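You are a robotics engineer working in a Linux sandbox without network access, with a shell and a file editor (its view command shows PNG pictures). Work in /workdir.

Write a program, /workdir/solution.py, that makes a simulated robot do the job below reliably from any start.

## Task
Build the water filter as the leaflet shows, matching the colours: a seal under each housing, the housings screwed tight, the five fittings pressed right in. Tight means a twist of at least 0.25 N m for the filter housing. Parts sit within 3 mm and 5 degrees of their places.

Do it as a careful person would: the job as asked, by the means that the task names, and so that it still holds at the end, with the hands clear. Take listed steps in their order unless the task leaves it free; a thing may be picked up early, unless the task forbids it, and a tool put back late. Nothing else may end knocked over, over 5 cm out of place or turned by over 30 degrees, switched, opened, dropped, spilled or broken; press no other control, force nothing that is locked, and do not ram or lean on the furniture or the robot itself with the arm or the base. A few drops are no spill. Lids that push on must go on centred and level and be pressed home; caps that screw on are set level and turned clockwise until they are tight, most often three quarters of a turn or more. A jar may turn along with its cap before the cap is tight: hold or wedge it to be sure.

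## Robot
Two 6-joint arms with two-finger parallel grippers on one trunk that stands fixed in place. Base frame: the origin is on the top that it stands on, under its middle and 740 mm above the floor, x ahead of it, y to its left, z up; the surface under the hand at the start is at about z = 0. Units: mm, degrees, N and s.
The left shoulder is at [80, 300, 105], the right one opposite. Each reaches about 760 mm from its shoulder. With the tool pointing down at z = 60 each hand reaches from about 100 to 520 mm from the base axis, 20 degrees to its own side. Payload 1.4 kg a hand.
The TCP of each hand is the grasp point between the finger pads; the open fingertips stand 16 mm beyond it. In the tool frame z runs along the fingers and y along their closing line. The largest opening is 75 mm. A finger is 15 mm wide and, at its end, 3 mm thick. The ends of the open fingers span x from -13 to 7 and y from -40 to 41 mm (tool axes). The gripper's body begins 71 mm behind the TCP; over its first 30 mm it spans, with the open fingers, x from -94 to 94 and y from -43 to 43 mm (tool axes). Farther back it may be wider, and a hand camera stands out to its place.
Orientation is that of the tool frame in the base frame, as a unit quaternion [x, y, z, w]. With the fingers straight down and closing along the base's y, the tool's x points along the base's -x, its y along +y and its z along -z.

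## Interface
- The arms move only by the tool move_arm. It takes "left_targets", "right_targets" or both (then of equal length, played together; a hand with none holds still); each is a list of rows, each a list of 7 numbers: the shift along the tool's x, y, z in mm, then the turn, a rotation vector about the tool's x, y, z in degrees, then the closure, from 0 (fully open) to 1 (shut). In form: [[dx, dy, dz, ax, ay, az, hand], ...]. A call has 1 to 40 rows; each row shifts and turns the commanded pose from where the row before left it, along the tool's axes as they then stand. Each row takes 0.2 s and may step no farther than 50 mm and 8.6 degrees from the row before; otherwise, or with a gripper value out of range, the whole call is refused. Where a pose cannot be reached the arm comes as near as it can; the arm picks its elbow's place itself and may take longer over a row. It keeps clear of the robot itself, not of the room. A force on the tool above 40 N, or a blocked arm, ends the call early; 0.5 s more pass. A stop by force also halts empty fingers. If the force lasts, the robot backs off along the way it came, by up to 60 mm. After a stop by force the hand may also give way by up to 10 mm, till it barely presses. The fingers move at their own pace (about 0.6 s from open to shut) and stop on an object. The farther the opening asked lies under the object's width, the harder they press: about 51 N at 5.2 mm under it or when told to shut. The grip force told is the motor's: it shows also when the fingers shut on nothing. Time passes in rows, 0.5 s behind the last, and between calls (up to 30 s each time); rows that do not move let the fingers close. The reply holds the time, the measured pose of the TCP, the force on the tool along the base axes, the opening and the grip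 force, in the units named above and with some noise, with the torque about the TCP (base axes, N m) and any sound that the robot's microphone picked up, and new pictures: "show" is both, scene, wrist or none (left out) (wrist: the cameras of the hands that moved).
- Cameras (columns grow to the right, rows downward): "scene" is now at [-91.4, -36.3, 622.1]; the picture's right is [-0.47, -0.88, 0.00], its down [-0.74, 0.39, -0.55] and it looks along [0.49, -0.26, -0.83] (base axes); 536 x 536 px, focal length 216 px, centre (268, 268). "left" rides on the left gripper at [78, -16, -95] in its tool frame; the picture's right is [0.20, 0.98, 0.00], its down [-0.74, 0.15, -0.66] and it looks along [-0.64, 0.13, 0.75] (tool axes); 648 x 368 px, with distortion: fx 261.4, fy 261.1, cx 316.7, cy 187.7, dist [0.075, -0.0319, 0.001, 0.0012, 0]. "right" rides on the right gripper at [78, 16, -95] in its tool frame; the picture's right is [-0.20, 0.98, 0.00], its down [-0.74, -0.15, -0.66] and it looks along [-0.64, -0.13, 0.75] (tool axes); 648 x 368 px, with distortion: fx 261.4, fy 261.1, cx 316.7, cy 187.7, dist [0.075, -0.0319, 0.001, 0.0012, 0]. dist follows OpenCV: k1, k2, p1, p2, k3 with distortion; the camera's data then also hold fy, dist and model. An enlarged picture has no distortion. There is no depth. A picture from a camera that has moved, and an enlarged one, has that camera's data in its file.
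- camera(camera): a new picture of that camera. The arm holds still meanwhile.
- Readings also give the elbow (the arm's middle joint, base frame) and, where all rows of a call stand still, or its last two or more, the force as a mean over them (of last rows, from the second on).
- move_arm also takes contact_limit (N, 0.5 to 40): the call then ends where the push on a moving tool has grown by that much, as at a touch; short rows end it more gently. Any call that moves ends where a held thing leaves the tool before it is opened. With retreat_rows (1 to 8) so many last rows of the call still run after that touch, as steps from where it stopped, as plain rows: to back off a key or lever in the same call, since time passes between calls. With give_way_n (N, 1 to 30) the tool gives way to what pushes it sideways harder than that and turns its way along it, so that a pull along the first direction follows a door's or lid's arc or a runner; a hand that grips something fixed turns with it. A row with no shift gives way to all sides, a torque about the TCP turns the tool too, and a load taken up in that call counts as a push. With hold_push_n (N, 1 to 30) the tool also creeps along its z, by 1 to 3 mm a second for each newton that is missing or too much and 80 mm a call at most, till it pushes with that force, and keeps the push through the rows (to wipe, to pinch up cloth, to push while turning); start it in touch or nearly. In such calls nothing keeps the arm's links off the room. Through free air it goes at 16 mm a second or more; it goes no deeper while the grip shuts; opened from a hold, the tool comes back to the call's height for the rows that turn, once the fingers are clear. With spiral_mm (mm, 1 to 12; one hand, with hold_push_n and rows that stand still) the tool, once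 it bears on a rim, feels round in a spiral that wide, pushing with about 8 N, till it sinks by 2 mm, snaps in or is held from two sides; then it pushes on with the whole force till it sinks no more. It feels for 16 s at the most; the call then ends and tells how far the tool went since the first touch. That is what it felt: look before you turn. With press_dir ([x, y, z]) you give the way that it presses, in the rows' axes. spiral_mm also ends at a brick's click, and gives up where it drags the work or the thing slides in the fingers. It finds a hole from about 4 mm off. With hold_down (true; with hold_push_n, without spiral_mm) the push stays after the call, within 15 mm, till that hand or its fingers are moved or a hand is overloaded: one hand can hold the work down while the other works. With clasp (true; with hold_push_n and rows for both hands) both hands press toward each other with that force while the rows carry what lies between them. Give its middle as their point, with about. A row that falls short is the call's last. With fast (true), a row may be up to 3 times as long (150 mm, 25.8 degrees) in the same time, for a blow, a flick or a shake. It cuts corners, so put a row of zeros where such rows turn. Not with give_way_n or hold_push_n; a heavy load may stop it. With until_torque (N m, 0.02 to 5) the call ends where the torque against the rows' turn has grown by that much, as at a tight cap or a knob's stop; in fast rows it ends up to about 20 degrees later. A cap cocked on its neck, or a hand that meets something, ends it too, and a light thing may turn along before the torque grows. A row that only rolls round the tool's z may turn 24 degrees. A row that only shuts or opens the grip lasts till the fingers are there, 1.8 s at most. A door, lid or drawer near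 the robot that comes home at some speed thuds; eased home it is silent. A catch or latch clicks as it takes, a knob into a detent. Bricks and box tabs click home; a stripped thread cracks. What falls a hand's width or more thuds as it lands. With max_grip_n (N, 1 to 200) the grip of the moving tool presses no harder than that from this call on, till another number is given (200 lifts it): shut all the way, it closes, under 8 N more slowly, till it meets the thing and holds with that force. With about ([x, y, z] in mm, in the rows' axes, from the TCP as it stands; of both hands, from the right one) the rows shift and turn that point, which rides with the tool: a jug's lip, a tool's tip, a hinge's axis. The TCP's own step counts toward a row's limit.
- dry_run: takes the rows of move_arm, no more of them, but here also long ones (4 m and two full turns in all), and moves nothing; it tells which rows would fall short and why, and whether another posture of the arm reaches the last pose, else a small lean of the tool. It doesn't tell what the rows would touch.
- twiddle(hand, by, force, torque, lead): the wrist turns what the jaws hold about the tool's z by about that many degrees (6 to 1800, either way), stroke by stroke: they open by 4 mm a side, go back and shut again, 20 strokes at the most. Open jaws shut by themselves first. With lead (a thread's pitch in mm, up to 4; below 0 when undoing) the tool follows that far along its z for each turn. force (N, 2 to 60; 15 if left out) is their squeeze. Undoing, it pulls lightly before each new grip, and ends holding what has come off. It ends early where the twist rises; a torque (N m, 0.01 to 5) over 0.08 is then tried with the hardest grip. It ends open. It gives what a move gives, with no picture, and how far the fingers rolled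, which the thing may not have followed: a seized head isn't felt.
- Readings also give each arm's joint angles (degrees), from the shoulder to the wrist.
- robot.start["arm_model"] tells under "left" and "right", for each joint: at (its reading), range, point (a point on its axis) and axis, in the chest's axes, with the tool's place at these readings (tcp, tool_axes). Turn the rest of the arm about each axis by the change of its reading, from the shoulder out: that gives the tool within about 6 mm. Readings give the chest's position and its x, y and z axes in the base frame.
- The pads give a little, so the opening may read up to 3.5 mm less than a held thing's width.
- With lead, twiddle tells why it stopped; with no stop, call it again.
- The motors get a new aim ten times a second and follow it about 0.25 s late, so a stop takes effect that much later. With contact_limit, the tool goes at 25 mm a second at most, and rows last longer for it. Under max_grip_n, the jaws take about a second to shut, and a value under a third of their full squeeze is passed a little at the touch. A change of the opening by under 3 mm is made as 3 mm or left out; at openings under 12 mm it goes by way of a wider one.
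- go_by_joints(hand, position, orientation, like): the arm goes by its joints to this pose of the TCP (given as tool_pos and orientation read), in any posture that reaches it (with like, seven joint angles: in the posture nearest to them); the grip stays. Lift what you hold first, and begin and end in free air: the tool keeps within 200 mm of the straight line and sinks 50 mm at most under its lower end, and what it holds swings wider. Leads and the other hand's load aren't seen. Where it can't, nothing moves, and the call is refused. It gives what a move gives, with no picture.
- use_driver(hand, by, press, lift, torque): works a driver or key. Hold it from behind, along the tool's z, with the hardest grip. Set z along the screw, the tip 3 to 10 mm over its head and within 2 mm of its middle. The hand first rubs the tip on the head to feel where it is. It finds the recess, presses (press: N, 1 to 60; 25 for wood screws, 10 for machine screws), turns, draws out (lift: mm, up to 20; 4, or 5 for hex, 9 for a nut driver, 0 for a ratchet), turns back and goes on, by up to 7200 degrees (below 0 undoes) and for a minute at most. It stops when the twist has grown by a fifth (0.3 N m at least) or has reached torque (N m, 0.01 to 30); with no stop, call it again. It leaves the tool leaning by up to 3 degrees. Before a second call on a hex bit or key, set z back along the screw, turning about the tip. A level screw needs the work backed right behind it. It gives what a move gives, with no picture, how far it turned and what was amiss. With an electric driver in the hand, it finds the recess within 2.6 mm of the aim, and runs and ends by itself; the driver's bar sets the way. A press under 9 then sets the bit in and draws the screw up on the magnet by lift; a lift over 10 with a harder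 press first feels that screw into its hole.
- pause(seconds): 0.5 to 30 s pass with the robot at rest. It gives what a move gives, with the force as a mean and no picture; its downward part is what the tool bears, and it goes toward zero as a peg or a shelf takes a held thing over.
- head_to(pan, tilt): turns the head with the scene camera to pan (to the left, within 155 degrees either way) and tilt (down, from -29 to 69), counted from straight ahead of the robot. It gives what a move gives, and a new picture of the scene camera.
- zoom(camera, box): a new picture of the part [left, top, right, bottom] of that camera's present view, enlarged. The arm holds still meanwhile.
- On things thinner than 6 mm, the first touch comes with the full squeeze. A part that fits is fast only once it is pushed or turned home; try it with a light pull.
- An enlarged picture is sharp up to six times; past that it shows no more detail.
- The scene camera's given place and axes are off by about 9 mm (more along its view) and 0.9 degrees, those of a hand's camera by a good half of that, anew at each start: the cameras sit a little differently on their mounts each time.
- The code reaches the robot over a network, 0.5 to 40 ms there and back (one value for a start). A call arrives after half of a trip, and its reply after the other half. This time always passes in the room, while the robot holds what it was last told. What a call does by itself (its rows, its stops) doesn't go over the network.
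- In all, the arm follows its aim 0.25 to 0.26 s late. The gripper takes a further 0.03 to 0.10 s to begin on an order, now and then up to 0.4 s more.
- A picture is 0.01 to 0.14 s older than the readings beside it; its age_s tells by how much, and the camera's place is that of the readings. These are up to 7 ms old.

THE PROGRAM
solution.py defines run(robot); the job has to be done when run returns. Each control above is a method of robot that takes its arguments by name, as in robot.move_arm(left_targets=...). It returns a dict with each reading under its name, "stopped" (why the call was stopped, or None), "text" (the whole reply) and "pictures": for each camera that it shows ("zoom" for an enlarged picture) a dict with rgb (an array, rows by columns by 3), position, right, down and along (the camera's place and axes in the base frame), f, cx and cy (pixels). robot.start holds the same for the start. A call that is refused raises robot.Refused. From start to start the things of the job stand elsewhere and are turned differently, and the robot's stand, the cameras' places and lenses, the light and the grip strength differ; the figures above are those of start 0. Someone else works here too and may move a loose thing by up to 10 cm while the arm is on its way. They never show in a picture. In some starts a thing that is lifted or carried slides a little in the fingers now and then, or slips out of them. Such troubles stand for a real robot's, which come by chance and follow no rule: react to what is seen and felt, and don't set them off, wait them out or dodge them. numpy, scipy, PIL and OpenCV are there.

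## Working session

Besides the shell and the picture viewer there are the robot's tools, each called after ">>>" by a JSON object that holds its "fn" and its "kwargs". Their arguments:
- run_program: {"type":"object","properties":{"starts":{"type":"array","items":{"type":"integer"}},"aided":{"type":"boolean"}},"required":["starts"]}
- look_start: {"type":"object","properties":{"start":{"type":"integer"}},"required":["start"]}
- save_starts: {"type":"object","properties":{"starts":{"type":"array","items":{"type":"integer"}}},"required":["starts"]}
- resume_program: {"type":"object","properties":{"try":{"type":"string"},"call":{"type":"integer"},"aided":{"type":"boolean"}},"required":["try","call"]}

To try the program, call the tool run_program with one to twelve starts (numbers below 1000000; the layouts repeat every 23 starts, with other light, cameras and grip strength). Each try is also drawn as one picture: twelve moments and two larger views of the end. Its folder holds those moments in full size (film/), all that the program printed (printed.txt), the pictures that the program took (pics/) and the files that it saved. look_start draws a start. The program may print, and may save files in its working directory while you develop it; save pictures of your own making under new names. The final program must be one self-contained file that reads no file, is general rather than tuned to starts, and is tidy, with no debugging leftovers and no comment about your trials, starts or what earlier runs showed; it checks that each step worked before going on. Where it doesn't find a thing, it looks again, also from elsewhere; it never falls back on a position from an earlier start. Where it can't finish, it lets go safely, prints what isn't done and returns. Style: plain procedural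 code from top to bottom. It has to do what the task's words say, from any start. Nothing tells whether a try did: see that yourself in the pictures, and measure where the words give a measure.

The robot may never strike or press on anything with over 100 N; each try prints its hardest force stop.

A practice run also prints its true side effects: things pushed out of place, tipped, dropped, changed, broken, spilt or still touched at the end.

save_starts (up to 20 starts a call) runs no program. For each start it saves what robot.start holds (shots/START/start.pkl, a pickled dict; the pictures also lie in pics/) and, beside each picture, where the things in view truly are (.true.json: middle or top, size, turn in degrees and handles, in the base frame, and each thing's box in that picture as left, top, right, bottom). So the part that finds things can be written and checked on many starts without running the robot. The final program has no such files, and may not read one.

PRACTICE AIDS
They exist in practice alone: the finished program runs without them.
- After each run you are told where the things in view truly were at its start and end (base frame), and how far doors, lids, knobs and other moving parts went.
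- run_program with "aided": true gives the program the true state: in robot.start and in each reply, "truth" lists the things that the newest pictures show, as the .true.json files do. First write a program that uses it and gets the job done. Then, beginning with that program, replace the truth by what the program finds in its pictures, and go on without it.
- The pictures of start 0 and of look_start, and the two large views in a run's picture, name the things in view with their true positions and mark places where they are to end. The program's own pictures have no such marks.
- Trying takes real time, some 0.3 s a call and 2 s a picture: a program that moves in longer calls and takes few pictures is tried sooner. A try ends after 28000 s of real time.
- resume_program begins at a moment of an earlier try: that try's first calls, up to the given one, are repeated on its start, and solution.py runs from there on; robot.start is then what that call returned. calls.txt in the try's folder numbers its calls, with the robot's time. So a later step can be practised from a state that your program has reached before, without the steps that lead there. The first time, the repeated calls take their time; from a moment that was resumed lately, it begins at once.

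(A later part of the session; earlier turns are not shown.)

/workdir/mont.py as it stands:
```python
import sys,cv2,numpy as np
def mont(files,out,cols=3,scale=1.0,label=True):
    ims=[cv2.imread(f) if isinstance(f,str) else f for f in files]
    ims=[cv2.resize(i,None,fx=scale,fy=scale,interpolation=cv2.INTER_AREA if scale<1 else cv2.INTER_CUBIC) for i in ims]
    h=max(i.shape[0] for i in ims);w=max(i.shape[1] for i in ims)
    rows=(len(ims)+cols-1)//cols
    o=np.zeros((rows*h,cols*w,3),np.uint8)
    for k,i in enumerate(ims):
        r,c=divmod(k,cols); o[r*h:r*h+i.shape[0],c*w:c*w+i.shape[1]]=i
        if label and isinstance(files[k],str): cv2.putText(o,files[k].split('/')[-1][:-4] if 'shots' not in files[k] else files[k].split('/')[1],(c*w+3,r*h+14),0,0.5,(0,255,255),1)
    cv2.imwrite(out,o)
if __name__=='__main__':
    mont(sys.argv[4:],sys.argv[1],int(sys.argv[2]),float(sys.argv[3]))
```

```bash
cd /workdir && cat dev/M.py dev/hard.py dev/zoomfit.py && grep -n "" runs/053_start60/trace.txt | sed -n '/PLAN.*bung/,/PLAN.*gauge/p' | cut -c1-170 | head -90
```

```text
import sys,zlib,traceback,glob,pickle,time,json;sys.path.insert(0,'/workdir')
for _f in sorted(glob.glob('/workdir/'+__import__('os').environ.get('SRC','src')+'/*.py')): exec(compile(open(_f).read(),_f,'exec'))
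from mont import mont
np.set_printoptions(precision=2,suppress=True,linewidth=200)
def runlog(d): return pickle.load(open(d+'/log.pkl','rb'))
def runpic(d,L,i,cam):
    p=dict(L[i][2]['pictures'][cam]);f=f'{d}/pics/{i:03d}_{cam}.png';p['rgb']=cv2.imread(f)[...,::-1].copy();return p
def old_survey(d):
    L=runlog(d);sc=runpic(d,L,2,'scene');n=[i for i,l in enumerate(L) if l[0]=='camera'][0]
    big=cv2.resize(sc['rgb'],None,fx=4,fy=4,interpolation=cv2.INTER_CUBIC)
    for i in range(3,n):
        u,v=L[i][1]['box'][:2];t=runpic(d,L,i,'zoom')['rgb'];o=big[4*v:4*v+536,4*u:4*u+536];o[:]=np.clip(t*(o.mean((0,1))/t.mean((0,1))),0,255)
    b=np.array([L[i][1]['box'] for i in range(3,n)])*4;u,v=b[:,:2].min(0);U,V=b[:,2:].max(0)
    return dict(sc,rgb=big[v:V,u:U].copy(),f=sc['f']*4,cx=sc['cx']*4-u,cy=sc['cy']*4-v),L[n][2]['truth']
SURV=sorted(glob.glob('/workdir/runs/00[89]_start*'))
KIND={'filter base':'base','seal ring':'seal','sediment cartridge':'yellow','carbon cartridge':'black','resin cartridge':'orange','filter housing':'housing','inlet elbow':'elbow','pressure gauge':'gauge','drain bung':'bung','tap knob':'knob','swan spout':'spout'}
def show(p,g=1.4): return np.clip(p['image'][...,::-1]*g,0,255).astype(np.uint8)
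def paint(im,p,m,Tc,col=(0,255,255),z=1,screens=()):
    c=outline(m,Tc,p,600)
    for u in (pixel(p,apply(Tc,c['points']))+.5)*z-.5: cv2.circle(im,tuple(np.round(u).astype(int).tolist()),1 if z>1 else 0,col,-1)
def crop(p,m,Tc,n=260,screens=(),pad=1.4):
    uv=pixel(p,apply(Tc,m['faces'].reshape(-1,3)));w=min(np.ptp(uv,axis=0).max()*pad,700);c=(uv.min(0)+uv.max(0))/2;z=n/w
    A=np.array([[z,0,n/2-z*c[0]],[0,z,n/2-z*c[1]]]);im=cv2.warpAffine(show(p),A,(n,n),flags=cv2.INTER_CUBIC)
    for u in pixel(p,apply(Tc,outline(m,Tc,p,150)['points'])): cv2.circle(im,tuple(np.round(A@np.r_[u,1]).astype(int).tolist()),1,(0,255,255),-1)
    return im
PAL=np.array([(150,120,90),(255,255,255),(0,0,0),(0,0,220),(0,130,255),(0,230,230),(90,150,190),(0,170,0),(255,50,0),(255,200,120)],np.uint8)
def load(path):
    vars(now).update(pickle.loads(zlib.decompress(open(path,'rb').read())));now.log=[];now.notes=[]
def looks_of(run):
    d=glob.glob(f'/workdir/runs/{run}*')[0];log,notes=pickle.load(open(d+'/log.pkl','rb'))
    looks=[n for n in notes if n[0]=='look'];files=sorted(glob.glob(d+'/pics/*_right.png')+glob.glob(d+'/pics/*_left.png'),key=lambda f:int(f.split('/')[-1].split('_')[0]))[-len(looks):]
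    for n,fn in zip(looks,files):
        p=picture(dict(n[8],rgb=cv2.imread(fn)[...,::-1].copy()));p['screens'].append(screen(p,apply(inv(n[4]),hand_faces(n[5]))));p['pose']=n[3];p['n']=n[2];p['note']=n
        yield p
def sheet(ims,k):
    ims=list(ims);ims+=[ims[0]*0]*(-len(ims)%k);cv2.imwrite('/tmp/a.png',np.vstack([np.hstack(ims[i:i+k]) for i in range(0,len(ims),k)]))
def checkpoint(name=''): pass
def states(d): return sorted(glob.glob(d+'/state_*.pkl'),key=lambda f:int(f.split('_')[-1][:-4]))
def state_before(d,n):
    fs=states(d);ok=[f for f in fs if int(f.split('_')[-1][:-4])<=n];load(ok[-1] if ok else fs[0]);return (ok or fs)[-1 if ok else 0]
def at(run,n):
    d=glob.glob('/workdir/runs/'+run+'*')[0];f=state_before(d,n)
    log,notes=pickle.load(open(d+'/log.pkl','rb'))
    for l in log[max(0,n-40):n]:
        if l: take_readings(l[2])
    for t in now.things: vars(t).setdefault('doubtful',False);vars(t).setdefault('relays',0)
    for a in now.arms.values(): vars(a).setdefault('width',a.opening)
    vars(now).setdefault('failures',[]);now.log=[None]*n
    return f
def prepared_n(run):
    d=glob.glob('/workdir/runs/'+run+'*')[0]
    return [int(l.split()[1]) for l in open(d+'/trace.txt') if l.startswith('==') and 'prepared' in l][0]
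def at_clean(run,n):
    """the state before call n, with the room map as it was when the job was prepared"""
    at(run,prepared_n(run));map_room(now.scene);keep={k:getattr(now,k) for k in ('fields','unseen','wall','scene')}
    f=at(run,n);vars(now).update(keep);now.failures=[]
    for t in now.things: t.trouble=dict.fromkeys(SIDE,0)
    return f
def last_fit(run,n,kind):
    d=glob.glob('/workdir/runs/'+run+'*')[0];log,notes=pickle.load(open(d+'/log.pkl','rb'))
    f=[x for x in notes if x[0]=='fit' and x[2]==kind and x[1]<=n][-1];l=[x for x in notes if x[0]=='look' and x[2]==f[1]][0]
    return l[3]@f[3]
def tell(plan): 
    print('   plan',plan and (round(plan.cost,1),plan.hand,'relay'*(plan.place is not None),'odd'*plan.grasp.odd,inv(plan.grasp.tool)[:3,2],inv(plan.grasp.tool)[:3,3]))
def mounted_till(run,kind):
    """the prepared state with everything before this kind mounted; gives its seat"""
    at_clean(run,prepared_n(run));plan_job()
    for seat in now.seats:
        if seat.kind==kind: return seat
        loose=[t for t in things_of(seat.kind) if not t.seat]
        th=loose[0] if loose else SimpleNamespace(kind=seat.kind,trouble=dict.fromkeys(SIDE,0),doubtful=False,relays=0)
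        if not loose: now.things.append(th)
        th.seat=seat;seat.thing=th;th.pose=now.base@seat.pose@shift(0,0,5*(seat.kind=='housing'))
ALL=[d.split('/')[-1] for d in sorted(glob.glob('/workdir/runs/04[35]_*')) if any('prepared' in l for l in open(d+'/trace.txt'))]
def angle_between(a, b): return np.arccos(np.clip((a * b).sum(-1), -1, 1))
now.tints={};_picture=picture
def picture(raw,camera=None): return _picture(raw,camera or raw['rgb'].shape[0]==368 and ('l' if 0 else 'h'))
# plans for things as a recorded picture shows them: hard.py RUN:kind:n ...
exec(open('/workdir/dev/M.py').read());cv2.setNumThreads(1)
def picture_at(run,want,kind):
    d=glob.glob(f'/workdir/runs/{run}*')[0];log,notes=pickle.load(open(d+'/log.pkl','rb'))
    looks=[n for n in notes if n[0]=='look'];files=sorted(glob.glob(d+'/pics/*_right.png')+glob.glob(d+'/pics/*_left.png'),key=lambda f:int(f.split('/')[-1].split('_')[0]))[-len(looks):]
    n,fn=min(zip(looks,files),key=lambda x:abs(x[0][2]-want));at_clean(run,n[2])
    p=picture(dict(n[8],rgb=cv2.imread(fn)[...,::-1].copy()));p['pose']=n[3];faces=apply(inv(n[4]),hand_faces(n[5]));p['screens'].append(screen(p,faces))
    for uv in pixel(p, faces[faces[..., 2].min(1) > 5]): cv2.fillConvexPoly(p['known'], np.round(uv).astype(np.int32), 1)
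    p['known'] &= p['label'] == COLOURS.index('black')
    for a in now.arms.values(): a.held=None
    now.things=[t for t in now.things if t.pose is not None and (t.kind!=kind or t.seat)]
    for t in now.things: account_for(p,t.kind,t.pose)
    account_for(p,'base',now.base);now.hints=[(kind,n[3][:3,3]*[1,1,0],110)]
    return p
def trial(th):
    seat=seat_for(th.kind,SOCKETS[th.kind][1] if th.kind in SOCKETS else th.kind if th.kind in NECKS else next((s.colour for s in now.seats if s.kind==th.kind and not s.sits),'black'))
    for k in range(4):
        t0=time.time();plan=plan_fetch([th],seat);tell(plan)
        if not plan or plan.place is None: break
        arm=now.arms[plan.hand];arm.held,arm.in_hand,arm.grasp,arm.opening=th,inv(plan.grasp.tool),plan.grasp,plan.grasp.width;th.pose=None
        options=[(plan.hand,[present_grasp(plan.hand)],np.zeros(1))]
        lay=plan_relay(th,seat,options,RELAY_COST+2,SHAPES[th.kind]['rests'][:2]);hung=False
        if not lay or lay.cost>2*HANGING_COST:
            c,pose=hanging(th.kind,present_grasp(plan.hand));lay=plan_relay(th,seat,options,50,[pose]) or lay;hung=round(c,1)
        print('      lay',lay and (round(lay.cost,1),'hung',hung,lay.place[:3,3].round(),lay.place[2,:3]),'%.0fs'%(time.time()-t0))
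        arm.held=None
        if not lay: break
        R=spun(th.kind,SHAPES[th.kind]['rests']).reshape(-1,4,4);r=R[(R[:,2,:3]@lay.place[2,:3]).argmax()]
        T=lay.place@twist([0,0,0,*unit(np.cross(r[2,:3],lay.place[2,:3]))*angle_between(r[2,:3],lay.place[2,:3])])
        th.pose=raised(T,-apply(T,SHAPES[th.kind]['corners'])[:,2].min())
if __name__=='__main__' and len(sys.argv)>1 and ':' in sys.argv[1]:
  for a in sys.argv[1:]:
    run,kind,n=a.split(':');p=picture_at(run,int(n),kind)
    fits=best_first([f for fits in candidates(kind,p,p['pose'][:3,3],420) for f in fits if plausible(kind,f[1])])
    th=SimpleNamespace(kind=kind,pose=fits[0][1],seat=None,doubtful=False,relays=0,trouble=dict.fromkeys(SIDE,0));now.things.append(th)
    print(a,'%.2f'%fits[0][0],middle(th),th.pose[:3,2]);trial(th)
# usage: zoomfit.py RUN:n,n ... : hand pictures enlarged round the held thing's foot; top row plain, below with fits
exec(open('/workdir/dev/M.py').read())
A,B=[],[];W=int(sys.argv[1])
for a in sys.argv[2:]:
    run,ns=a.split(':');ns=[int(n) for n in ns.split(',')]
    d=glob.glob(f'/workdir/runs/{run}*')[0];log,notes=pickle.load(open(d+'/log.pkl','rb'))
    looks=[n for n in notes if n[0]=='look'];files=sorted(glob.glob(d+'/pics/*_right.png')+glob.glob(d+'/pics/*_left.png'),key=lambda f:int(f.split('/')[-1].split('_')[0]))[-len(looks):]
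    for want in ns:
        n,fn=min(zip(looks,files),key=lambda x:abs(x[0][2]-want))
        h,i=n[1:3];p=picture(dict(n[8],rgb=cv2.imread(fn)[...,::-1].copy()))
        fits=[f for f in notes if f[0]=='fit' and f[1]==i];f=[f for f in fits if f[2]!='base'][0]
        c=pixel(p,apply(f[3],(0,0,15)));z=320/W;M=np.array([[z,0,160-z*c[0]],[0,z,160-z*c[1]]])
        im=cv2.warpAffine(show(p,1.3),M,(320,320),flags=cv2.INTER_CUBIC);cv2.putText(im,f'{run[-2:]}:{i} {f[4]:.2f}',(5,20),0,.6,(0,0,255),2);A.append(im.copy())
        for f in fits:
            for u in pixel(p,apply(f[3],outline(SHAPES[f[2]],f[3],p,900)['points'])): cv2.circle(im,tuple(np.round(M@np.r_[u,1]).astype(int).tolist()),1,(0,255,0) if f[2]=='base' else (0,255,255),-1)
        B.append(im)
sheet(A+B,len(A))
450:PLAN 650 bung 7.3 right [ 147.  -214.2    9.9]   [ 0.9  0.  -0.5] [-21.7   0.   25. ] [  0   0 -28]
451:  seen 653 bung 0.80 0.99 [ 146.  -213.8   11.9] [-1.   0.4  2. ] [-0.5  0.8  0.3] 2.1
452:  at 655 [0.3 1.7 0. ] [-0.7  0.8  1.5]
453:  grip 656 20.0 20.5 [0.1 0.7 0.9] [-0.2  0.5  2.3]
454:  held 658 0.59 [-0.1 -0.1 -0.4] 0.2 20.0
455:SEAT 658 bung 6.8 270
456:== 658 held bung cpu 117 t 1366
457:  held 661 0.35 [0.5 0.5 0.1] 0.2 20.0
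458:  off 661 base 0.87 [-0.  -0.1  1.4] [ 0.5 -0.4 26.3] [-0.3  0.3] [-0.1 -0.3  1.2]
459:  held 663 0.35 [ 0.1  0.1 -0.1] 0.1 20.0
460:  off 663 base 0.84 [-0.1  0.1  1.4] [ 0.5 -0.7 21.8] [-0.2  0. ] [0.2 1.3 0.5]
461:  held 666 0.32 [ 0.   0.6 -0.1] 0.1 20.0
462:  off 666 base 0.49 [-2.6  2.   1.8] [1.3 0.7 3.7] [-1.  -1.2] [-7.2 -0.2 11. ]
463:  measured 670 0.50 base 0.79 [ -0.   -0.1   1.2  -0.   -0.  -85.4] True
464:== 670 mounted bung cpu 120 t 1394
465:PRESS 670 1.8 right [-0.  0. -1.] [ 0.  0. 35.]
466:  push 678 16 False [-1.3  1.5  1. ] [ 0.2  1.6 14.2]
467:  push 679 20 False [-1.6  1.5  1.4] [-2.8 -0.6 17.4]
468:  push 680 25 False [-1.9  1.3  2.7] [-1.8 -0.6 21.8]
469:  push 681 30 False [-1.5  3.4  4.7] [-0.5  3.4 27.5]
470:  push 682 34 False [-1.9  3.8  5.7] [ 0.1  2.2 25.3]
471:  push 683 38 False [-2.2  3.8  6.2] [-0.2  2.2 29.3]
472:  push 684 43 False [-2.7  4.2  6.5] [-0.2  1.8 33.9]
473:  push 685 46 False [-2.7  4.2  6.7] [ 1.2  2.5 36.8]
474:  measured 689 0.33 base 0.52 [ -0.1  -0.    2.3  -0.   -0.1 -83.5] True
475:  measured 691 0.55 base 0.82 [  0.1  -0.    2.9  -0.2   0.  -84.5] True
476:Setback: the bung is not pressed home
477:   at 691 ['complete', 'press']
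478:PRESS 691 5.3 left [-0.5  0.  -0.9] [12.5  0.  34.2]
479:  drift 692 [ 1.9 -0.4  0.6 -0.3 -1.4 -0.3]
480:  push 701 16 False [4.7 0.3 2.7] [-1.  -0.3 15.7]
481:  push 702 20 False [5.1 1.1 2.3] [-0.6  0.4 16.7]
482:  push 703 25 False [7.  2.1 4.6] [-1.5  0.4 21.9]
483:  push 704 30 False [7.7 2.6 4.4] [ 0.3 -1.7 27. ]
484:  push 705 34 False [10.6  2.6  8.4] [-0.7 -1.7 29.7]
485:  measured 709 0.48 base 0.66 [ -0.    0.   -0.5   0.2   0.  -89.9] True
486:Setback: the bung is not pressed home
487:   at 709 ['complete', 'press']
488:PRESS 709 6.4 right [ 0.2  0.  -1. ] [-4.3  0.  37.1]
489:  push 716 16 False [-3.2  0.5  4.1] [ 0.5  1.2 13.4]
490:  push 717 20 False [-3.3  0.3  4.3] [-1.5 -0.5 13.8]
491:  push 718 25 False [-3.8  0.5  4.6] [-1.  -1.2 18. ]
492:  push 719 30 False [-4.6  0.7  5. ] [-0.9 -0.8 21.6]
493:  push 720 34 False [-5.2  2.7  7.5] [-0.3  1.2 26.3]
494:  push 721 38 False [-5.4  2.7  9.3] [-0.2  0.6 28.1]
495:  push 722 43 False [-6.   3.   9.7] [ 0.8 -3.  31.9]
496:  push 723 47 False [-6.6  3.   9.9] [ 3.2  0.4 37.7]
497:  measured 727 0.36 base 0.61 [ -0.   -0.   12.3   0.   -0.  -93. ] True
498:  measured 729 0.39 base 0.83 [ -0.   -0.    5.   -0.1  -0.  -87.2] True
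499:  measured 731 0.35 base 0.84 [ -0.   -0.1  12.8   0.2  -0.1 -92.7] True
500:  measured 733 0.32 base 0.84 [ -0.   -0.    4.    0.1   0.  -87. ] True
501:Setback: the bung is not pressed home
502:   at 733 ['complete', 'press']
503:PRESS 733 9.6 left [ 0.2  0.  -1. ] [-4.3  0.  34.6]
504:  push 740 16 False [-5.5 -1.6  4.5] [-2.1  2.5 14.3]
505:  push 741 20 False [-6.2 -1.6  5.2] [-1.  -2.2 19.6]
506:  push 742 25 False [-7.4 -3.1  7.2] [ 0.2 -2.9 24.1]
507:  push 743 30 False [-7.6 -3.2  7.3] [-1.9  0.3 24.4]
508:  push 744 34 False [-8.8 -3.8 12. ] [-0.4 -1.2 29.2]
509:  measured 748 0.46 base 0.76 [ -0.   -0.1  12.5   0.1  -0.1 -94.3] True
510:Setback: the bung is not pressed home
511:   at 748 ['complete', 'press']
512:PRESS 749 9.4 right [-0.  0. -1.] [ 0.  0. 35.]
513:  drift 750 [-1.9 -0.8  1.4 -0.1  1.7  0.3]
514:  push 758 16 False [ 1.6  2.7 -9.1] [ 0.2 -0.7 25.4]
515:  push 759 20 False [ 1.5  2.8 -7.6] [-0.9 -1.5 28.6]
516:  push 760 25 False [ 1.6  3.1 -7.4] [-2.6  1.3 32.4]
517:STOP 761  [-0.2 -0.4  1. ] [ 53.4   5.8  32.2  58.5   5.8 -79.9] [-0.5  6.6  7.2 -5.5 10.3 -0.6]
518:Setback: the right arm was stopped in row 2 (right hand): the force on the tool passed its limit at 42 N (the readings are from after the stop)
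519:   at 761 ['complete', 'press', 'push_home', 'drive', 'send']
520:PRESS 764 14.2 right [-0.  0. -1.] [ 0.  0. 35.]
521:  push 771 16 False [-1.3  2.8 -6.9] [-1.3  0.2 24. ]
522:  push 772 20 False [-1.4  2.9 -6.3] [-3.7 -1.8 27.8]
523:  push 773 25 False [-1.6  2.9 -5.9] [-3.7 -0.7 31.9]
524:  push 774 29 False [-2.4  3.  -5.6] [-3.   1.5 36.8]
525:  measured 778 0.22 base 0.76 [  0.    0.   -2.3  -0.1  -0.  -98.1] True
526:  measured 780 0.17 base 0.73 [  0.   -0.   12.   -0.   -0.  -96.1] True
527:  measured 782 0.33 base 0.79 [ -0.   -0.    8.1  -0.1  -0.  -93.2] True
528:  measured 784 0.22 base 0.79 [ -0.1  -0.   11.2  -0.    0.  -94.1] True
529:Setback: the bung is not pressed home
530:   at 784 ['complete', 'press']
531:PRESS 784 14.3 left [-0.5  0.  -0.9] [13.5  0.  35.4]
532:  travel 785 7.2 [ 0.1  2.3 -1. ]
533:  drift 787 [ 0.1 -1.1  1.7 -1.  -0.3  0.1]
534:  BASE MOVED 796 0.82 [-1.3  3.9  2.7 -0.3  0.1  0.5]
535:  measured 796 0.25 base 0.82 [  0.   -0.    3.3   0.    0.  -96.4] True
536:  measured 798 0.24 base 0.85 [ -0.   -0.    3.8   0.    0.  -93.4] True
537:  measured 800 0.24 base 0.91 [  0.    0.    7.6  -0.   -0.  -95.9] True
538:  measured 802 0.24 base 0.87 [ -0.   -0.    6.8   0.   -0.  -96.6] True
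539:  seen 803 bung 0.85 0.90 [ 270.5 -139.9   41.1] [ 17.3 -20.2 -20.2] [-0. -0.  1.] -0.4
```

```bash
cd /workdir && cat src/c_vision.py && sed -n '/bung/p' src/b_shapes.py
```

```text
# ---------------------------------------------------------------- pictures

def camera_pose(raw):
    pose = shift(*raw['position'])
    pose[:3, :3] = Rotation.from_matrix(np.c_[raw['right'], raw['down'], raw['along']]).as_matrix()
    return pose


def table_tint(p, tint, earlier):
    """The table's colour in a picture, sought near that of the camera's earlier pictures; each adds its own, from where the table is."""
    def commonest(start):
        mode = start
        for _ in range(3):
            like = (size(some[:, :2] - mode[:2]) < .1) & (some[:, 2] > 4.1)
            mode = (3 * np.median(some[like], 0) + start) / 4 if like.mean() > .06 else mode
        return mode

    some = tint[::4, ::4].reshape(-1, 3)
    x, y, _ = on_plane(p, np.mgrid[:tint.shape[0]:4, :tint.shape[1]:4].reshape(2, -1).T[:, ::-1], 0).T
    there = some[(abs(x - 290) < 230) & (abs(y + 110) < 310) & (some[:, 2] > 4.1) & (some[:, 0] < -.05)]
    if len(there) > .05 * len(some):
        earlier.append(commonest(np.median(there[np.argsort(there[:, 0] - there[:, 1])[len(there) // 5:len(there) // 2]], 0)))
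    return commonest(np.median(earlier or [(-.28, .11, 4.7)], 0)).astype('f')


def picture(raw, camera):
    """An undistorted picture with a colour label for each pixel; 'busy' marks edges and 'known' what has been accounted for."""
    rgb, f, centre = raw['rgb'], raw['f'], np.array([raw['cx'], raw['cy']]) - .5
    if 'dist' in raw:
        lens, ideal = (np.array([[f, 0, centre[0]], [0, fy, centre[1]], [0, 0, 1]]) for fy in (raw['fy'], f))
        maps = cv2.initUndistortRectifyMap(lens, np.array(raw['dist'], float), None, ideal, rgb.shape[1::-1], cv2.CV_32FC1)
        rgb = cv2.remap(rgb, *maps, cv2.INTER_CUBIC, borderMode=cv2.BORDER_REPLICATE)
    image = cv2.GaussianBlur(rgb.astype('f'), (0, 0), .7)
    p = dict(image=image, f=f, centre=centre, pose=camera_pose(raw), screens=[])
    log = np.log(cv2.GaussianBlur(image, (0, 0), .7) + 4)
    tint = np.dstack([log[..., 0] - log[..., 1], log[..., 2] - log[..., 1], log.max(2)])
    u, v, light = cv2.split(tint - table_tint(p, tint, now.tints.setdefault(camera, [])))
    label, best = np.zeros(u.shape, np.uint8), np.full(u.shape, np.inf, 'f')
    for k, (u0, v0, dark, bright) in enumerate(TINTS.values()):
        miss = (u - u0) ** 2 + (v - v0) ** 2 + (light - np.clip(light, dark, bright)) ** 2
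        label[miss < best] = k
        best = np.minimum(best, miss)
    steep = np.sqrt((cv2.Sobel(image, -1, 1, 0) ** 2 + cv2.Sobel(image, -1, 0, 1) ** 2).sum(2)) / 8
    busy = cv2.GaussianBlur(np.clip((steep - 1.5 * np.median(steep)) / 3, 0, 1), (0, 0), 1)
    return dict(p, label=label, busy=busy, known=np.zeros_like(label), shadow=np.zeros_like(label))


def pixel(p, points):
    return points[..., :2] / np.maximum(points[..., 2:], 1) * p['f'] + p['centre']


def labels(p, uv, layer='label'):
    flat = uv.reshape(len(uv), -1, 2).astype('f')
    return cv2.remap(p[layer], flat, None, cv2.INTER_NEAREST).reshape(uv.shape[:-1])


def in_view(p, uv, border=4):
    return ((uv > border) & (uv < np.array(p['label'].shape[::-1]) - 1 - border)).all(-1)


def on_plane(p, uv, z):
    """Where the rays through the pixels uv come down to the height z."""
    ray = np.concatenate([(uv - p['centre']) / p['f'], np.ones(uv.shape[:-1] + (1,))], -1) @ p['pose'][:3, :3].T
    return p['pose'][:3, 3] + ray * (z - p['pose'][2, 3]) / np.minimum(ray[..., 2:], -1e-3)


def screen(p, faces):
    """Those of the faces, given in the camera's frame, that can hide something: their planes and boxes."""
    normal = np.cross(faces[:, 2] - faces[:, 0], faces[:, 3] - faces[:, 1])
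    level = (normal * faces[:, 0]).sum(1)
    front = (level < 0) & (faces[..., 2].max(1) > 1)
    faces, uv = faces[front], pixel(p, faces[front])
    sides = np.cross(faces, np.roll(faces, -1, 1))
    return np.concatenate([normal[front, None], sides], 1), level[front], uv.min(1), uv.max(1)


def hidden(p, points, screens):
    """Which points, given in the camera's frame, lie behind one of the screens."""
    behind, uv, nearer = np.zeros(len(points), bool), pixel(p, points), points - .4 * unit(points)
    for planes, level, low, high in screens:
        near = (low < uv.max(0, initial=0)).all(1) & (high > uv.min(0, initial=9999)).all(1)
        if near.any():
            reach = (planes[near].reshape(-1, 3) @ nearer.T).reshape(near.sum(), 5, -1)
            behind |= ((reach[:, 0] < level[near, None]) & (reach[:, 1:].max(1) <= 0)).any(0)
    return behind


def outline(m, T, p, count=220):
    """Points on the visible edges of mesh m at pose T in the camera's frame, with their outward normals."""
    facing = ((inv(T)[:3, 3] - m['faces'][:, 0]) * m['normal']).sum(1) > 0
    one, other = facing[m['one']], facing[m['other']]
    edge = np.nonzero((one != other) | (one & m['crease']))[0]
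    a, b = apply(T, m['start'][edge]), apply(T, m['end'][edge])
    along = pixel(p, b) - pixel(p, a)
    ends = np.r_[0, np.cumsum(size(along) * (a[:, 2] > 15) * (b[:, 2] > 15) * in_view(p, pixel(p, (a + b) / 2), -300))]
    step = np.clip(ends[-1] / count, 2.5, 9 if count > 100 else 99)
    marks = np.arange(step / 2, ends[-1], step)
    k = np.searchsorted(ends, marks) - 1
    edge, points = edge[k], a[k] + ((marks - ends[k]) / (ends[k + 1] - ends[k]))[:, None] * (b - a)[k]
    normal = unit(along[k])[:, ::-1] * [-1, 1] * np.where(one[edge], 1, -1)[:, None]
    own = ~hidden(p, points, [screen(p, apply(T, m['faces'][facing]))])
    seen = own & in_view(p, pixel(p, points)) & ~hidden(p, points, p['screens'] if count > 100 else [])
    edge = edge[seen]
    return dict(points=apply(inv(T), points[seen]), normal=normal[seen], rim=(one != other)[edge], step=step,
                colour=m['colour'][np.where(one, m['one'], m['other'])[edge]], share=seen.sum() / max(own.sum(), 1))


def likeness(p, colour, uv):
    """How well the pixels uv suit the colours; chrome is told by the many edges of what it mirrors."""
    return labels(p, uv, 'busy') if colour.min() == CHROME else MATCH[colour, labels(p, uv)]


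def find_edges(p, uv, c, reaches):
    """For each point of an outline: the offset to the likeliest edge across it, within about its reach, and how sure that is."""
    reach = np.quantile(reaches, .75)
    h, chrome = max(.5, reach / 14), c['colour'].min() == CHROME
    s = np.arange(-reach - 2 * h, reach + 2.1 * h, h)
    line = (uv[:, None] + c['normal'][:, None] * s[:, None]).astype('f')
    aside = (c['normal'][:, None, ::-1] * [1, -1]).astype('f')
    values = sum(cv2.remap(p['image'], line + k * aside, None, cv2.INTER_LINEAR, borderMode=cv2.BORDER_REPLICATE) for k in (-1, 0, 1))
    slope = size(values[:, 2:] - values[:, :-2]) / (6 * h)
    depth = c['normal'][:, None] * (4 if chrome else max(2, reach / 5))
    inside, outside = (likeness(p, c['colour'][:, None], line[:, 2:-2] + k * depth) for k in (-1, 1))
    if chrome:
        fit = (.3 + inside) * (1.3 - outside) / np.sqrt(np.maximum(slope[:, 1:-1], 12))
        inside = (.6 + .4 * inside) * (1 - .3 * outside)
    else:
        fit = (.12 + .88 * inside) * (1 - .4 * outside * c['rim'][:, None])
    peak = (slope[:, 1:-1] >= slope[:, :-2]) & (slope[:, 1:-1] > slope[:, 2:])
    best = (np.sqrt(slope[:, 1:-1]) * peak * fit * np.exp(-(s[2:-2] / reaches[:, None]) ** 2)).argmax(1)
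    row = np.arange(len(best))
    before, at, after = (slope[row, best + k] for k in range(3))
    offset = s[best + 2] + h * np.clip(.5 * (before - after) / np.minimum(before - 2 * at + after, -1e-6), -1, 1)
    return offset, np.clip((at - 1.2) / 4, 0, 1) * peak[row, best] * (.2 + .8 * inside[row, best])


def belief(T, centre, spread, spins=False):
    """Information on a thing's own twist, from spreads (mm, degrees) along the axes that T is given in."""
    R = T[:3, :3]
    A = np.block([[R, R @ np.cross(np.eye(3), centre).T], [np.zeros((3, 3)), R]])
    A[:, 5] *= not spins
    A /= (np.array(spread) * [1, 1, 1, DEG, DEG, DEG])[:, None]
    return A.T @ A


def track(m, T, p, reaches, prior=np.zeros((6, 6)), believed=None):
    """Fits mesh m to the picture's edges, from pose T in the camera's frame; reaches are search widths in mm.

    Returns the pose, the share of the outline that was found, and the information on the pose.
    """
    believed, score, info = T if believed is None else believed, 0., np.zeros((6, 6))
    for reach in reaches:
        c = outline(m, T, p)
        if len(c['points']) < 12:
            return T, 0., np.zeros((6, 6))
        points, normal = c['points'], c['normal']
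        at = apply(T, points)
        scale = p['f'] / at[:, 2]
        offset, sure = find_edges(p, pixel(p, at), c, np.maximum(reach * scale, 2))
        target = (pixel(p, at) * normal).sum(1) + offset
        slack = np.maximum(.7, max(m['rough'], reach / 4) * scale)
        for _ in range(4):
            at = apply(T, points)
            miss = target - (pixel(p, at) * normal).sum(1)
            pull = np.c_[normal, -(normal * at[:, :2]).sum(1) / at[:, 2]] * p['f'] / at[:, 2:] @ T[:3, :3]
            J = np.c_[pull, np.cross(points, pull)]
            weight = sure / (1 + (miss / slack) ** 2) ** 2
            JW = J.T * weight * min(1, c['step'] / 4) / (1 + (.3 * scale) ** 2)
            info = JW @ J
            damping = np.diag([.02] * 3 + [100] * 3)
            T = T @ twist(np.linalg.solve(info + prior + damping, JW @ miss - prior @ untwist(inv(believed) @ T)))
        score = np.average(sure * np.exp(-(miss / slack / 1.5) ** 2), weights=1 + c['rim'])
    return T, score * min(1, .4 + .6 * c['share'] / m['enough']), info


def settle(kind, T, p, reaches, spread=(50, 50, .5, 1, 1, 90)):
    """Fits a thing that rests near the pose T; poses are in the base frame."""
    m, view = SHAPES[kind], inv(p['pose'])
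    T, score, _ = track(m, view @ T, p, reaches, belief(T, m['centre'], spread, m['round']))
    return score, p['pose'] @ T


def best_first(fits):
    return sorted(fits, key=lambda fit: -fit[0])


def agreement(p, kind, T):
    """How much of a thing at the pose T the picture would show, and which share of that has the thing's colour."""
    m, S = SHAPES[kind], inv(p['pose']) @ T
    points = apply(S, m['faces'].mean(1))
    uv = pixel(p, points)[None]
    facing = m['area'] * np.maximum(-(unit(points) * (m['normal'] @ S[:3, :3].T)).sum(1), 0)
    shown = facing * (in_view(p, uv) & (labels(p, uv, 'shadow') == 0))[0] * (points[:, 2] > 30) * ~hidden(p, points, p['screens'])
    return shown.sum() / facing.sum(), likeness(p, m['colour'], uv)[0] @ shown / max(shown.sum(), 1)


def patches(m, key, p, near, within):
    """Groups of pixels where a thing's anchor may be, going by its colour."""
    mask = (p['busy'] > .6 if key == CHROME else (MATCH[key] == 1)[p['label']]) > p['known']
    mask = cv2.morphologyEx(mask.astype(np.uint8), cv2.MORPH_OPEN, np.ones((8, 8) if key == CHROME else (3, 3), np.uint8))
    _, groups, stats, middles = cv2.connectedComponentsWithStats(mask)
    spots = on_plane(p, middles, m['anchor'][2] / 2)
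    scales = p['f'] / np.maximum(apply(inv(p['pose']), spots)[:, 2], 30)
    areas = stats[1:, 4] / scales[1:] ** 2
    for k in np.nonzero((areas > m['least']) & (areas < 30 * m['reach'] ** 2))[0] + 1:
        v, u = np.nonzero(groups[stats[k, 1]:, stats[k, 0]:][:stats[k, 3], :stats[k, 2]] == k)
        area = np.zeros(stats[k, 3:1:-1], np.uint8)
        cv2.fillConvexPoly(area, cv2.convexHull(np.c_[u, v].astype(np.int32)), 1)
        step = max(1, int(m['grain'] * scales[k] * .8))
        uv = np.argwhere(area[::step, ::step])[:, ::-1] * step + stats[k, :2]
        uv = uv[size(on_plane(p, uv, m['anchor'][2] / 2)[:, :2] - near[:2]) < within + m['anchor'][2] / 2]
        for piece in np.array_split(uv, 1 + len(uv) // 800)[:4]:
            if len(piece):
                yield piece


def coarse_fits(m, p, uv, rest):
    """For each way that a thing in this rest may be turned: where among the pixels uv its anchor suits best, and how well."""
    view, spots = inv(p['pose']), on_plane(p, uv, apply(rest, m['anchor'])[2])
    steps = 1 if m['round'] and abs(rest[2, 2]) > .99 else int(np.clip(m['reach'] * 3 / m['grain'], 18, 72))
    middle, fits = spots.mean(0), []
    moves = ((spots - middle) @ view[:3, :3].T)[:, None]
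    for yaw in np.arange(steps) * 2 * np.pi / steps:
        T = turn(2, yaw) @ rest
        T = shift(*middle - apply(T, m['anchor'])) @ T
        c = outline(m, view @ T, p, 70)
        if c['rim'].sum() > 10:
            at = (apply(view @ T, c['points']) + moves).astype('f')
            edge, depth = pixel(p, at), c['normal'] * m['grain'] * .7 * p['f'] / at[0, 0, 2]
            inside, outside = (likeness(p, c['colour'], edge + k * depth) for k in (-1, 1))
            fit = np.maximum(inside * (1 - .7 * outside * c['rim']), .4 * labels(p, edge - depth, 'known')).mean(1)
            fits.append((fit.max(), shift(*spots[fit.argmax()] - middle) @ T))
    return best_first(fits)


def detect(kind, p, near, within, rests, tries=8, play=(.5, .5)):
    """Likely poses of a thing in a picture, with their scores, the best first; play is that of its height and its tilt."""
    m, found, tried = SHAPES[kind], [], []
    guesses = [(fit + .12 * (rank == 0), T) for key in m['keys'] for uv in patches(m, key, p, near, within) for rest in rests
               for rank, (fit, T) in enumerate(coarse_fits(m, p, uv, rest)) if fit > .25]
    for _, T in best_first(guesses):
        close = [S for S in tried if size(apply(S, m['centre']) - apply(T, m['centre'])) < m['reach'] * .6]
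        if len(tried) < tries and len(close) < 3 + len(rests) and all(size(untwist(inv(S) @ T)[3:]) > 25 * DEG for S in close):
            tried.append(T)
            found.append(settle(kind, T, p, m['grain'] * np.array([2.2, 1.5, 1, .6, .3]), (50, 50, *play, play[1], 90)))
    return best_first(found)
    [('elbow', 'blue', 5.05), ('gauge', 'black', 4.65), ('bung', 'red', 6.), ('knob', 'green', 3.75), ('spout', 'grey', 6.9)])}
    'bung': shape(
```

```bash
cd /workdir && cat src/b_shapes.py | sed -n '1,204p' && python dev/zoomfit.py 130 053_start60:653,658,661,670
```

```text
# ---------------------------------------------------------------- the things of the job

# Colours as log(R/G), log(B/G) and a range of log brightness, all counted from the table's.
TINTS = {'table': (0, 0, -.62, .6), 'white': (.17, -.15, -.3, 2), 'black': (.1, -.05, -4, -.7),
         'red': (.85, -.17, -2, 2), 'orange': (.68, -.74, -2, 2), 'yellow': (.24, -.86, -2, 2),
         'wood': (.39, -.49, -2, 2), 'green': (-.42, -.55, -2, 2), 'blue': (-.27, .36, -2, 2),
         'clear': (-.16, .17, -.5, 2)}
COLOURS = list(TINTS) + ['brass', 'grey', 'hole', 'dial', 'chrome']
CHROME = COLOURS.index('chrome')
LOOKS_LIKE = {'brass': dict(wood=1, yellow=1, orange=1), 'clear': dict(blue=1), 'blue': dict(clear=.4),
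              'yellow': dict(wood=.5), 'orange': dict(wood=.5), 'grey': dict.fromkeys(TINTS, 1),
              'hole': dict(wood=1, black=1), 'dial': dict(white=1, table=.6, clear=.6)}
MATCH = np.array([[LOOKS_LIKE.get(colour, {}).get(tint, tint == colour) for tint in TINTS] for colour in COLOURS], 'f')


def quads(rings, colour):
    faces = np.stack([rings[:-1, :-1], rings[:-1, 1:], rings[1:, 1:], rings[1:, :-1]], 2).reshape(-1, 4, 3)
    return faces, np.full(len(faces), COLOURS.index(colour))


def lathe(profile, colour, T=np.eye(4), sides=24):
    r, z = np.array(profile, float).T[..., None]
    a = np.linspace(0, 2 * np.pi, sides + 1)
    return quads(apply(T, np.stack([r * np.cos(a), r * np.sin(a), z + 0 * a], -1)), colour)


def block(low, high, colour):
    square = [(1, 0), (1, 1), (0, 1), (0, 0), (1, 0)]
    rings = np.array([[(.5, .5, 0)] * 5, [(*s, 0) for s in square], [(*s, 1) for s in square], [(.5, .5, 1)] * 5])
    return quads(low + rings * np.subtract(high, low), colour)


def slab(low, high, r, colour):
    """A block with its edges rounded to the radius r."""
    k = np.r_[:16, 0]
    a, (x0, y0, z0), (x1, y1, z1) = (k - k // 4) * np.pi / 6, np.add(low, r), np.subtract(high, r)
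    corners = np.array([(x1, y1), (x0, y1), (x0, y0), (x1, y0)])[k // 4]
    rings = [np.c_[corners + r * np.cos(b) * np.c_[np.cos(a), np.sin(a)], 0 * a + z + r * np.sin(b)]
             for z, first in ((z0, -90), (z1, 0)) for b in np.radians([first, first + 30, first + 60, first + 90])]
    return quads(np.array(rings + [rings[-1] * UP]), colour)


def tube(path, radius, colour):
    """A pipe along a path in the y-z plane."""
    steps = unit(np.diff(path, axis=0))
    side = np.cross(unit(np.r_[steps[:1], steps[1:] + steps[:-1], steps[-1:]]), [1, 0, 0])
    a = np.linspace(0, 2 * np.pi, 17)[:, None]
    rings = path[:, None] + radius * (np.cos(a) * [1, 0, 0] + np.sin(a) * side[:, None])
    return quads(np.r_[0 * rings[:1] + path[0], rings, 0 * rings[:1] + path[-1]], colour)


def mesh(*pieces):
    """Faces with their normals and colours, and the edges between them."""
    faces, colour = (np.concatenate(x) for x in zip(*pieces))
    area = np.cross(faces[:, 2] - faces[:, 0], faces[:, 3] - faces[:, 1]) / 2
    normal = unit(area)
    corners, waiting, shared = np.round(faces * 50 + .123).astype(int), {}, []
    for face in range(len(faces)):
        for k in range(4):
            a, b = corners[face, k].tobytes(), corners[face, (k + 1) % 4].tobytes()
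            if a != b and (b, a) in waiting:
                shared.append((face, k, waiting.pop((b, a))))
            else:
                waiting[a, b] = face
    one, k, other = np.array(shared).T
    return dict(faces=faces, normal=normal, area=size(area), colour=colour, rough=.3, enough=.5, one=one, other=other,
                start=faces[one, k], end=faces[one, (k + 1) % 4],
                crease=((normal[one] * normal[other]).sum(1) < .65) & (colour[one] != CHROME) | (colour[one] != colour[other]))


def can(radius, z0, z1, T=np.eye(4)):
    """A cylinder as an obstacle: its pose and half sizes."""
    return T @ shift(0, 0, (z0 + z1) / 2), np.array([radius, (z1 - z0) / 2])


def box(low, high):
    return shift(*np.add(low, high) / 2), np.subtract(high, low) / 2


def stem(radius):
    return [(0, 0), (radius - .8, 0), (radius, .8), (radius, 15)]


def across(width, heights, depths, spins=(0,), aside=0, spare=15, leans=(*range(-120, 121, 10), -45, 45), cost=0):
    """Grips across a thing's axis, which lies that deep beyond the TCP: tool pose, width, opening and cost."""
    return [(turn(2, spin * DEG) @ shift(0, aside, height) @ turn(1, (180 + lean) * DEG) @ shift(0, 0, -depth),
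             width, min(width + spare, 75), cost + .06 * depth)
            for spin in spins for height in heights for depth in depths for lean in leans]


def lying(m, angles):
    """The poses in which a shape touches the table, for pairs of tilt and spin in degrees."""
    tilt, spin = np.radians(angles).reshape(-1, 2).T
    poses = turn(1, tilt) @ turn(2, spin)
    return raised(poses, -(poses[:, 2, :3] @ m['corners'].T).min(1))


def shape(pieces, solids, keys, anchor, least, grain, rests, grips=(), is_round=True):
    """A kind of thing. Its z axis points up when it is mounted, from its lowest point.

    It is sought as a patch of a key colour, of at least that area, round its anchor, in steps of grain.
    rests are the ways it can lie, as (tilt, spin) in degrees; it is laid down in one of the first two.
    Where it leans on something, it is sought in the poses of leans.
    """
    m = mesh(*pieces)
    points = np.concatenate([m['start'] + k / 6 * (m['end'] - m['start']) for k in range(7)])
    m.update(solids=solids, keys=[COLOURS.index(key) for key in keys.split()], anchor=np.array(anchor, float),
             least=least, grain=grain, grips=grips, round=is_round, centre=np.array([0, 0, points[:, 2].max() / 2]),
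             reach=size(np.ptp(points, axis=0)) / 2, dots=points[np.unique(points // 12, axis=0, return_index=True)[1]],
             fine=points[np.unique(points // (1.7 if points.max() < 50 else 4), axis=0, return_index=True)[1]],
             corners=np.unique(m['start'].round(2), axis=0))
    leans = ([(tilt, 0) for tilt in range(20, 180, 23)] if is_round else
             [(tilt + more, spin + twisted) for tilt, spin in rests for more, twisted in ((-25, 0), (25, 0), (0, -45), (0, 45))])
    m.update(rests=lying(m, rests), leans=lying(m, leans))
    return m


def cartridge(colour):
    profile = [(5.6, 0), (18.1, 0), (18.1, 8), (17.6, 8.1), (17.6, 86.9), (18.1, 87), (18.1, 95), (5.6, 95), (5.6, 0)]
    return shape([lathe(profile, colour, sides=32)], [can(18, 0, 95)], colour, (0, 0, 60), 600, 5, [(0, 0), (90, 0)],
                 across(36, (50,), (0,), spare=20) + across(36, (66, 82), (0,), spare=20, cost=.3))


NECKS = {colour: shift(87 * (k - 1), 30.5, 0) for k, colour in enumerate(['yellow', 'black', 'orange'])}
SOCKETS = {name: (shift(54 * (k - 2), -45.45, 0), colour, bore) for k, (name, colour, bore) in enumerate(
    [('elbow', 'blue', 5.05), ('gauge', 'black', 4.65), ('bung', 'red', 6.), ('knob', 'green', 3.75), ('spout', 'grey', 6.9)])}
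DECK, NECK_TOP, SPIGOT_TOP, SOCKET_TOP, RACK_TOP = 30., 44.8, 53., 47.8, 23.
RACK_HOLES = [(-84.3, -30.2, 7.), (-30, 25, 4.), (15, -30, 4.7), (50, 25, 6.3), (95, -30, 5.3)]
NOZZLE = shift(0, 0, 31) @ turn(0, 90 * DEG)
BEND = np.linspace(0, np.pi / 2, 7)
SWAN = np.r_[[(0, 0, 40.5)], np.c_[0 * BEND, 26.2 * np.cos(BEND) - 26.2, 105.1 + 26.2 * np.sin(BEND)],
             np.c_[0 * BEND, -45.3 - 14.6 * np.sin(BEND), 116.7 + 14.6 * np.cos(BEND)], [(0, -59.9, 101.3)]]

SHAPES = {
    'base': shape(
        [lathe([(19.5, DECK), (22.7, DECK), (22.7, NECK_TOP), (19.5, NECK_TOP), (19.5, DECK)], colour, T, 32)
         for colour, T in NECKS.items()]
        + [lathe([(4.95, DECK), (4.95, 50), (3, SPIGOT_TOP), (0, SPIGOT_TOP)], colour, T, 16) for colour, T in NECKS.items()]
        + [lathe([(11.45, DECK), (11.45, SOCKET_TOP), (bore, SOCKET_TOP), (bore, DECK)], colour, T)
           for T, colour, bore in SOCKETS.values()],
        [box((-135, -68, 0), (135, 68, DECK))] + [can(22.7, 0, NECK_TOP, T) for T in NECKS.values()]
        + [can(5, 0, SPIGOT_TOP, T) for T in NECKS.values()] + [can(11.5, 0, SOCKET_TOP, T) for T, _, _ in SOCKETS.values()],
        'red', (0, -45.45, 42), 150, 3.5, [], is_round=False),
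    'rack': shape(
        [block((-112, -48, .3), (112, 48, RACK_TOP), 'wood')]
        + [lathe([(r + more, 0), (r * more, 0)], colour, shift(x, y, RACK_TOP), 16)
           for x, y, r in RACK_HOLES[1:] for more, colour in ((1, 'wood'), (0, 'hole'))],
        [box((-112, -48, 0), (112, 48, RACK_TOP))], 'wood', (0, 0, RACK_TOP), 7000, 11, [(0, 0)], is_round=False),
    'board': shape([block((-120, -32, 0), (120, 32, 5), 'wood')],
                   [box((-120, -33, 0), (120, 33, 5))] + [can(26, 0, 16, shift(x, 0, 0)) for x in (-87, 0, 87)],
                   'wood', (0, 0, 5), 3000, 11, [(0, 0)], is_round=False),
    'seal': shape(
        [lathe([(26.3 + 2.5 * np.sin(a), 2.5 - 2.6 * np.cos(a)) for a in np.arange(.5, 9) * np.pi / 4], 'red', sides=32)], [can(29, 0, 5)],
        'red', (0, 0, 5), 150, 2.2, [(0, 0)],
        [grip for lean in range(-30, 31, 10) for aside in (26, -26) for grip in across(
            4.7, (2 + abs(lean) / 8.5,), (16,), aside=aside, spare=13, leans=(lean,), cost=abs(lean) / 2.5 - 1)]),
    'yellow': cartridge('yellow'), 'black': cartridge('black'), 'orange': cartridge('orange'),
    'housing': shape(
        [lathe([(24.1, 14), (24.1, 0), (28.4, 0), (28.4, 14), (27.8, 14.1)], 'blue', sides=32),
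         lathe([(27.8, 14.1), (27.8, 92)], 'clear', sides=32),
         lathe([(27.8, 92), (27.8, 103), (24.7, 106), (0, 106)], 'blue', sides=32),
         lathe([(0, 92), (24.1, 92), (24.1, 14)], 'clear', sides=32)],
        [can(28.3, 0, 106)], 'blue', (0, 0, 99), 350, 6, [(0, 0), (90, 0), (180, 0)],
        across(56, (50, 70), (0,), spare=19) + across(56, (36, 90), (0,), spare=19, cost=.5)),
    'elbow': shape(
        [lathe(stem(4.75) + [(8.9, 15), (8.9, 36.6), (5.9, 41), (0, 41)], 'blue'),
         lathe([(6.3, 0), (6.3, 23.2), (5.4, 24.2), (0, 24.2)], 'blue', NOZZLE)],
        [can(4.75, 0, 15), can(9, 15, 41), can(6.3, 0, 24.2, NOZZLE)], 'blue', (0, 0, 29), 120, 2.5, [(90, 0), (90, 180)],
        across(33, (31,), (6, 10, 12.5), (0,), -7.6) + across(33, (31,), (6, 10, 12.5), (180,), 7.6)
        + across(18, (28,), (2, 8), (90, 270)), False),
    'gauge': shape(
        [lathe(stem(4.25) + [(6, 15), (6, 21)], 'brass'), lathe([(6, 21), (17, 21), (17, 37), (15.3, 37)], 'black', sides=32),
         lathe([(15.3, 37), (0, 37)], 'dial', sides=32)],
        [can(5, 0, 21), can(17, 21, 37)], 'black white', (0, 0, 27), 100, 2.5, [(0, 0), (90, 0), (58, 0), (180, 0)],
        across(34, (29, 32), (3, 8, 11))),
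    'bung': shape(
        [lathe(stem(5.45) + [(10, 15), (10, 29.5), (7.5, 32), (0, 32)], 'red')],
        [can(5.5, 0, 15), can(10.3, 15, 32)], 'red', (0, 0, 22), 100, 2.5, [(90, 0), (0, 0), (72, 0), (180, 0)],
        across(20.5, (22, 25), (6, 10, 12.5)) + across(20.5, (27,), (10, 12), cost=.5)),
    'knob': shape(
        [lathe(stem(3.3), 'brass'), lathe([(3.3, 15), (8.9, 15), (8.9, 21), (0, 21)], 'green'),
         lathe([(0, 21), (15, 21), (15, 34.3), (12.1, 38), (0, 38)], 'green', sides=6)],
        [can(3.3, 0, 15), can(9, 15, 21), can(15, 21, 38)], 'green', (0, 0, 29), 150, 3,
        [(90, 30), (60, 0), (90, 0), (60, 30), (180, 0)],
        across(28, (28,), (3, 7, 11))),
    'spout': shape(
        [lathe(stem(6.5) + [(10, 15), (10, 36), (6.3, 40.5), (0, 40.5)], 'chrome'), tube(SWAN, 4.7, 'chrome')],
        [can(6.5, 0, 15), can(10, 15, 40), can(5, 34, 115), box((-5, -65, 118), (5, -5, 136)), can(5, 101, 125, shift(0, -60, 0))],
        'chrome', (0, 0, 25), 500, 4, [(93, 0), (93, 180)],
        across(20, (29,), (8,), range(0, 360, 15), spare=22, leans=range(-90, 91, 10))
        + across(20, (27,), (11, 13), (0, 180), spare=22, leans=range(-80, 81, 10), cost=1)
        + [grip for height in (56, 72) for grip in across(9.4, (height,), (3,), range(0, 360, 15), 0, 26, range(-90, 91, 15), height / 6 - 9)]
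        + across(9.4, (56, 72, 88), (11.5,), (0, 180), 0, 20, (*range(-90, -49, 10), *range(50, 91, 10)), 3)
        + across(9.4, (85, 100), (3,), (90, 270), 0, 26, range(-90, 91, 10), 8), False),
}
SHAPES['base'].update(rests=np.eye(4)[None], enough=.18)
WHOLE_BASE = dict(SHAPES['base'], **mesh(slab((-135, -67.7, 5.5), (135, 68.4, DECK + .3), 4.2, 'grey'),
                                         (SHAPES['base']['faces'], SHAPES['base']['colour'])))
WHOLE_BASE['enough'] = .25
SHAPES['housing']['rough'] = .5
SHAPES['seal']['leans'] = SHAPES['seal']['leans'][:4]
SHAPES['spout']['centre'] = np.array([0, 0, 25.])
```

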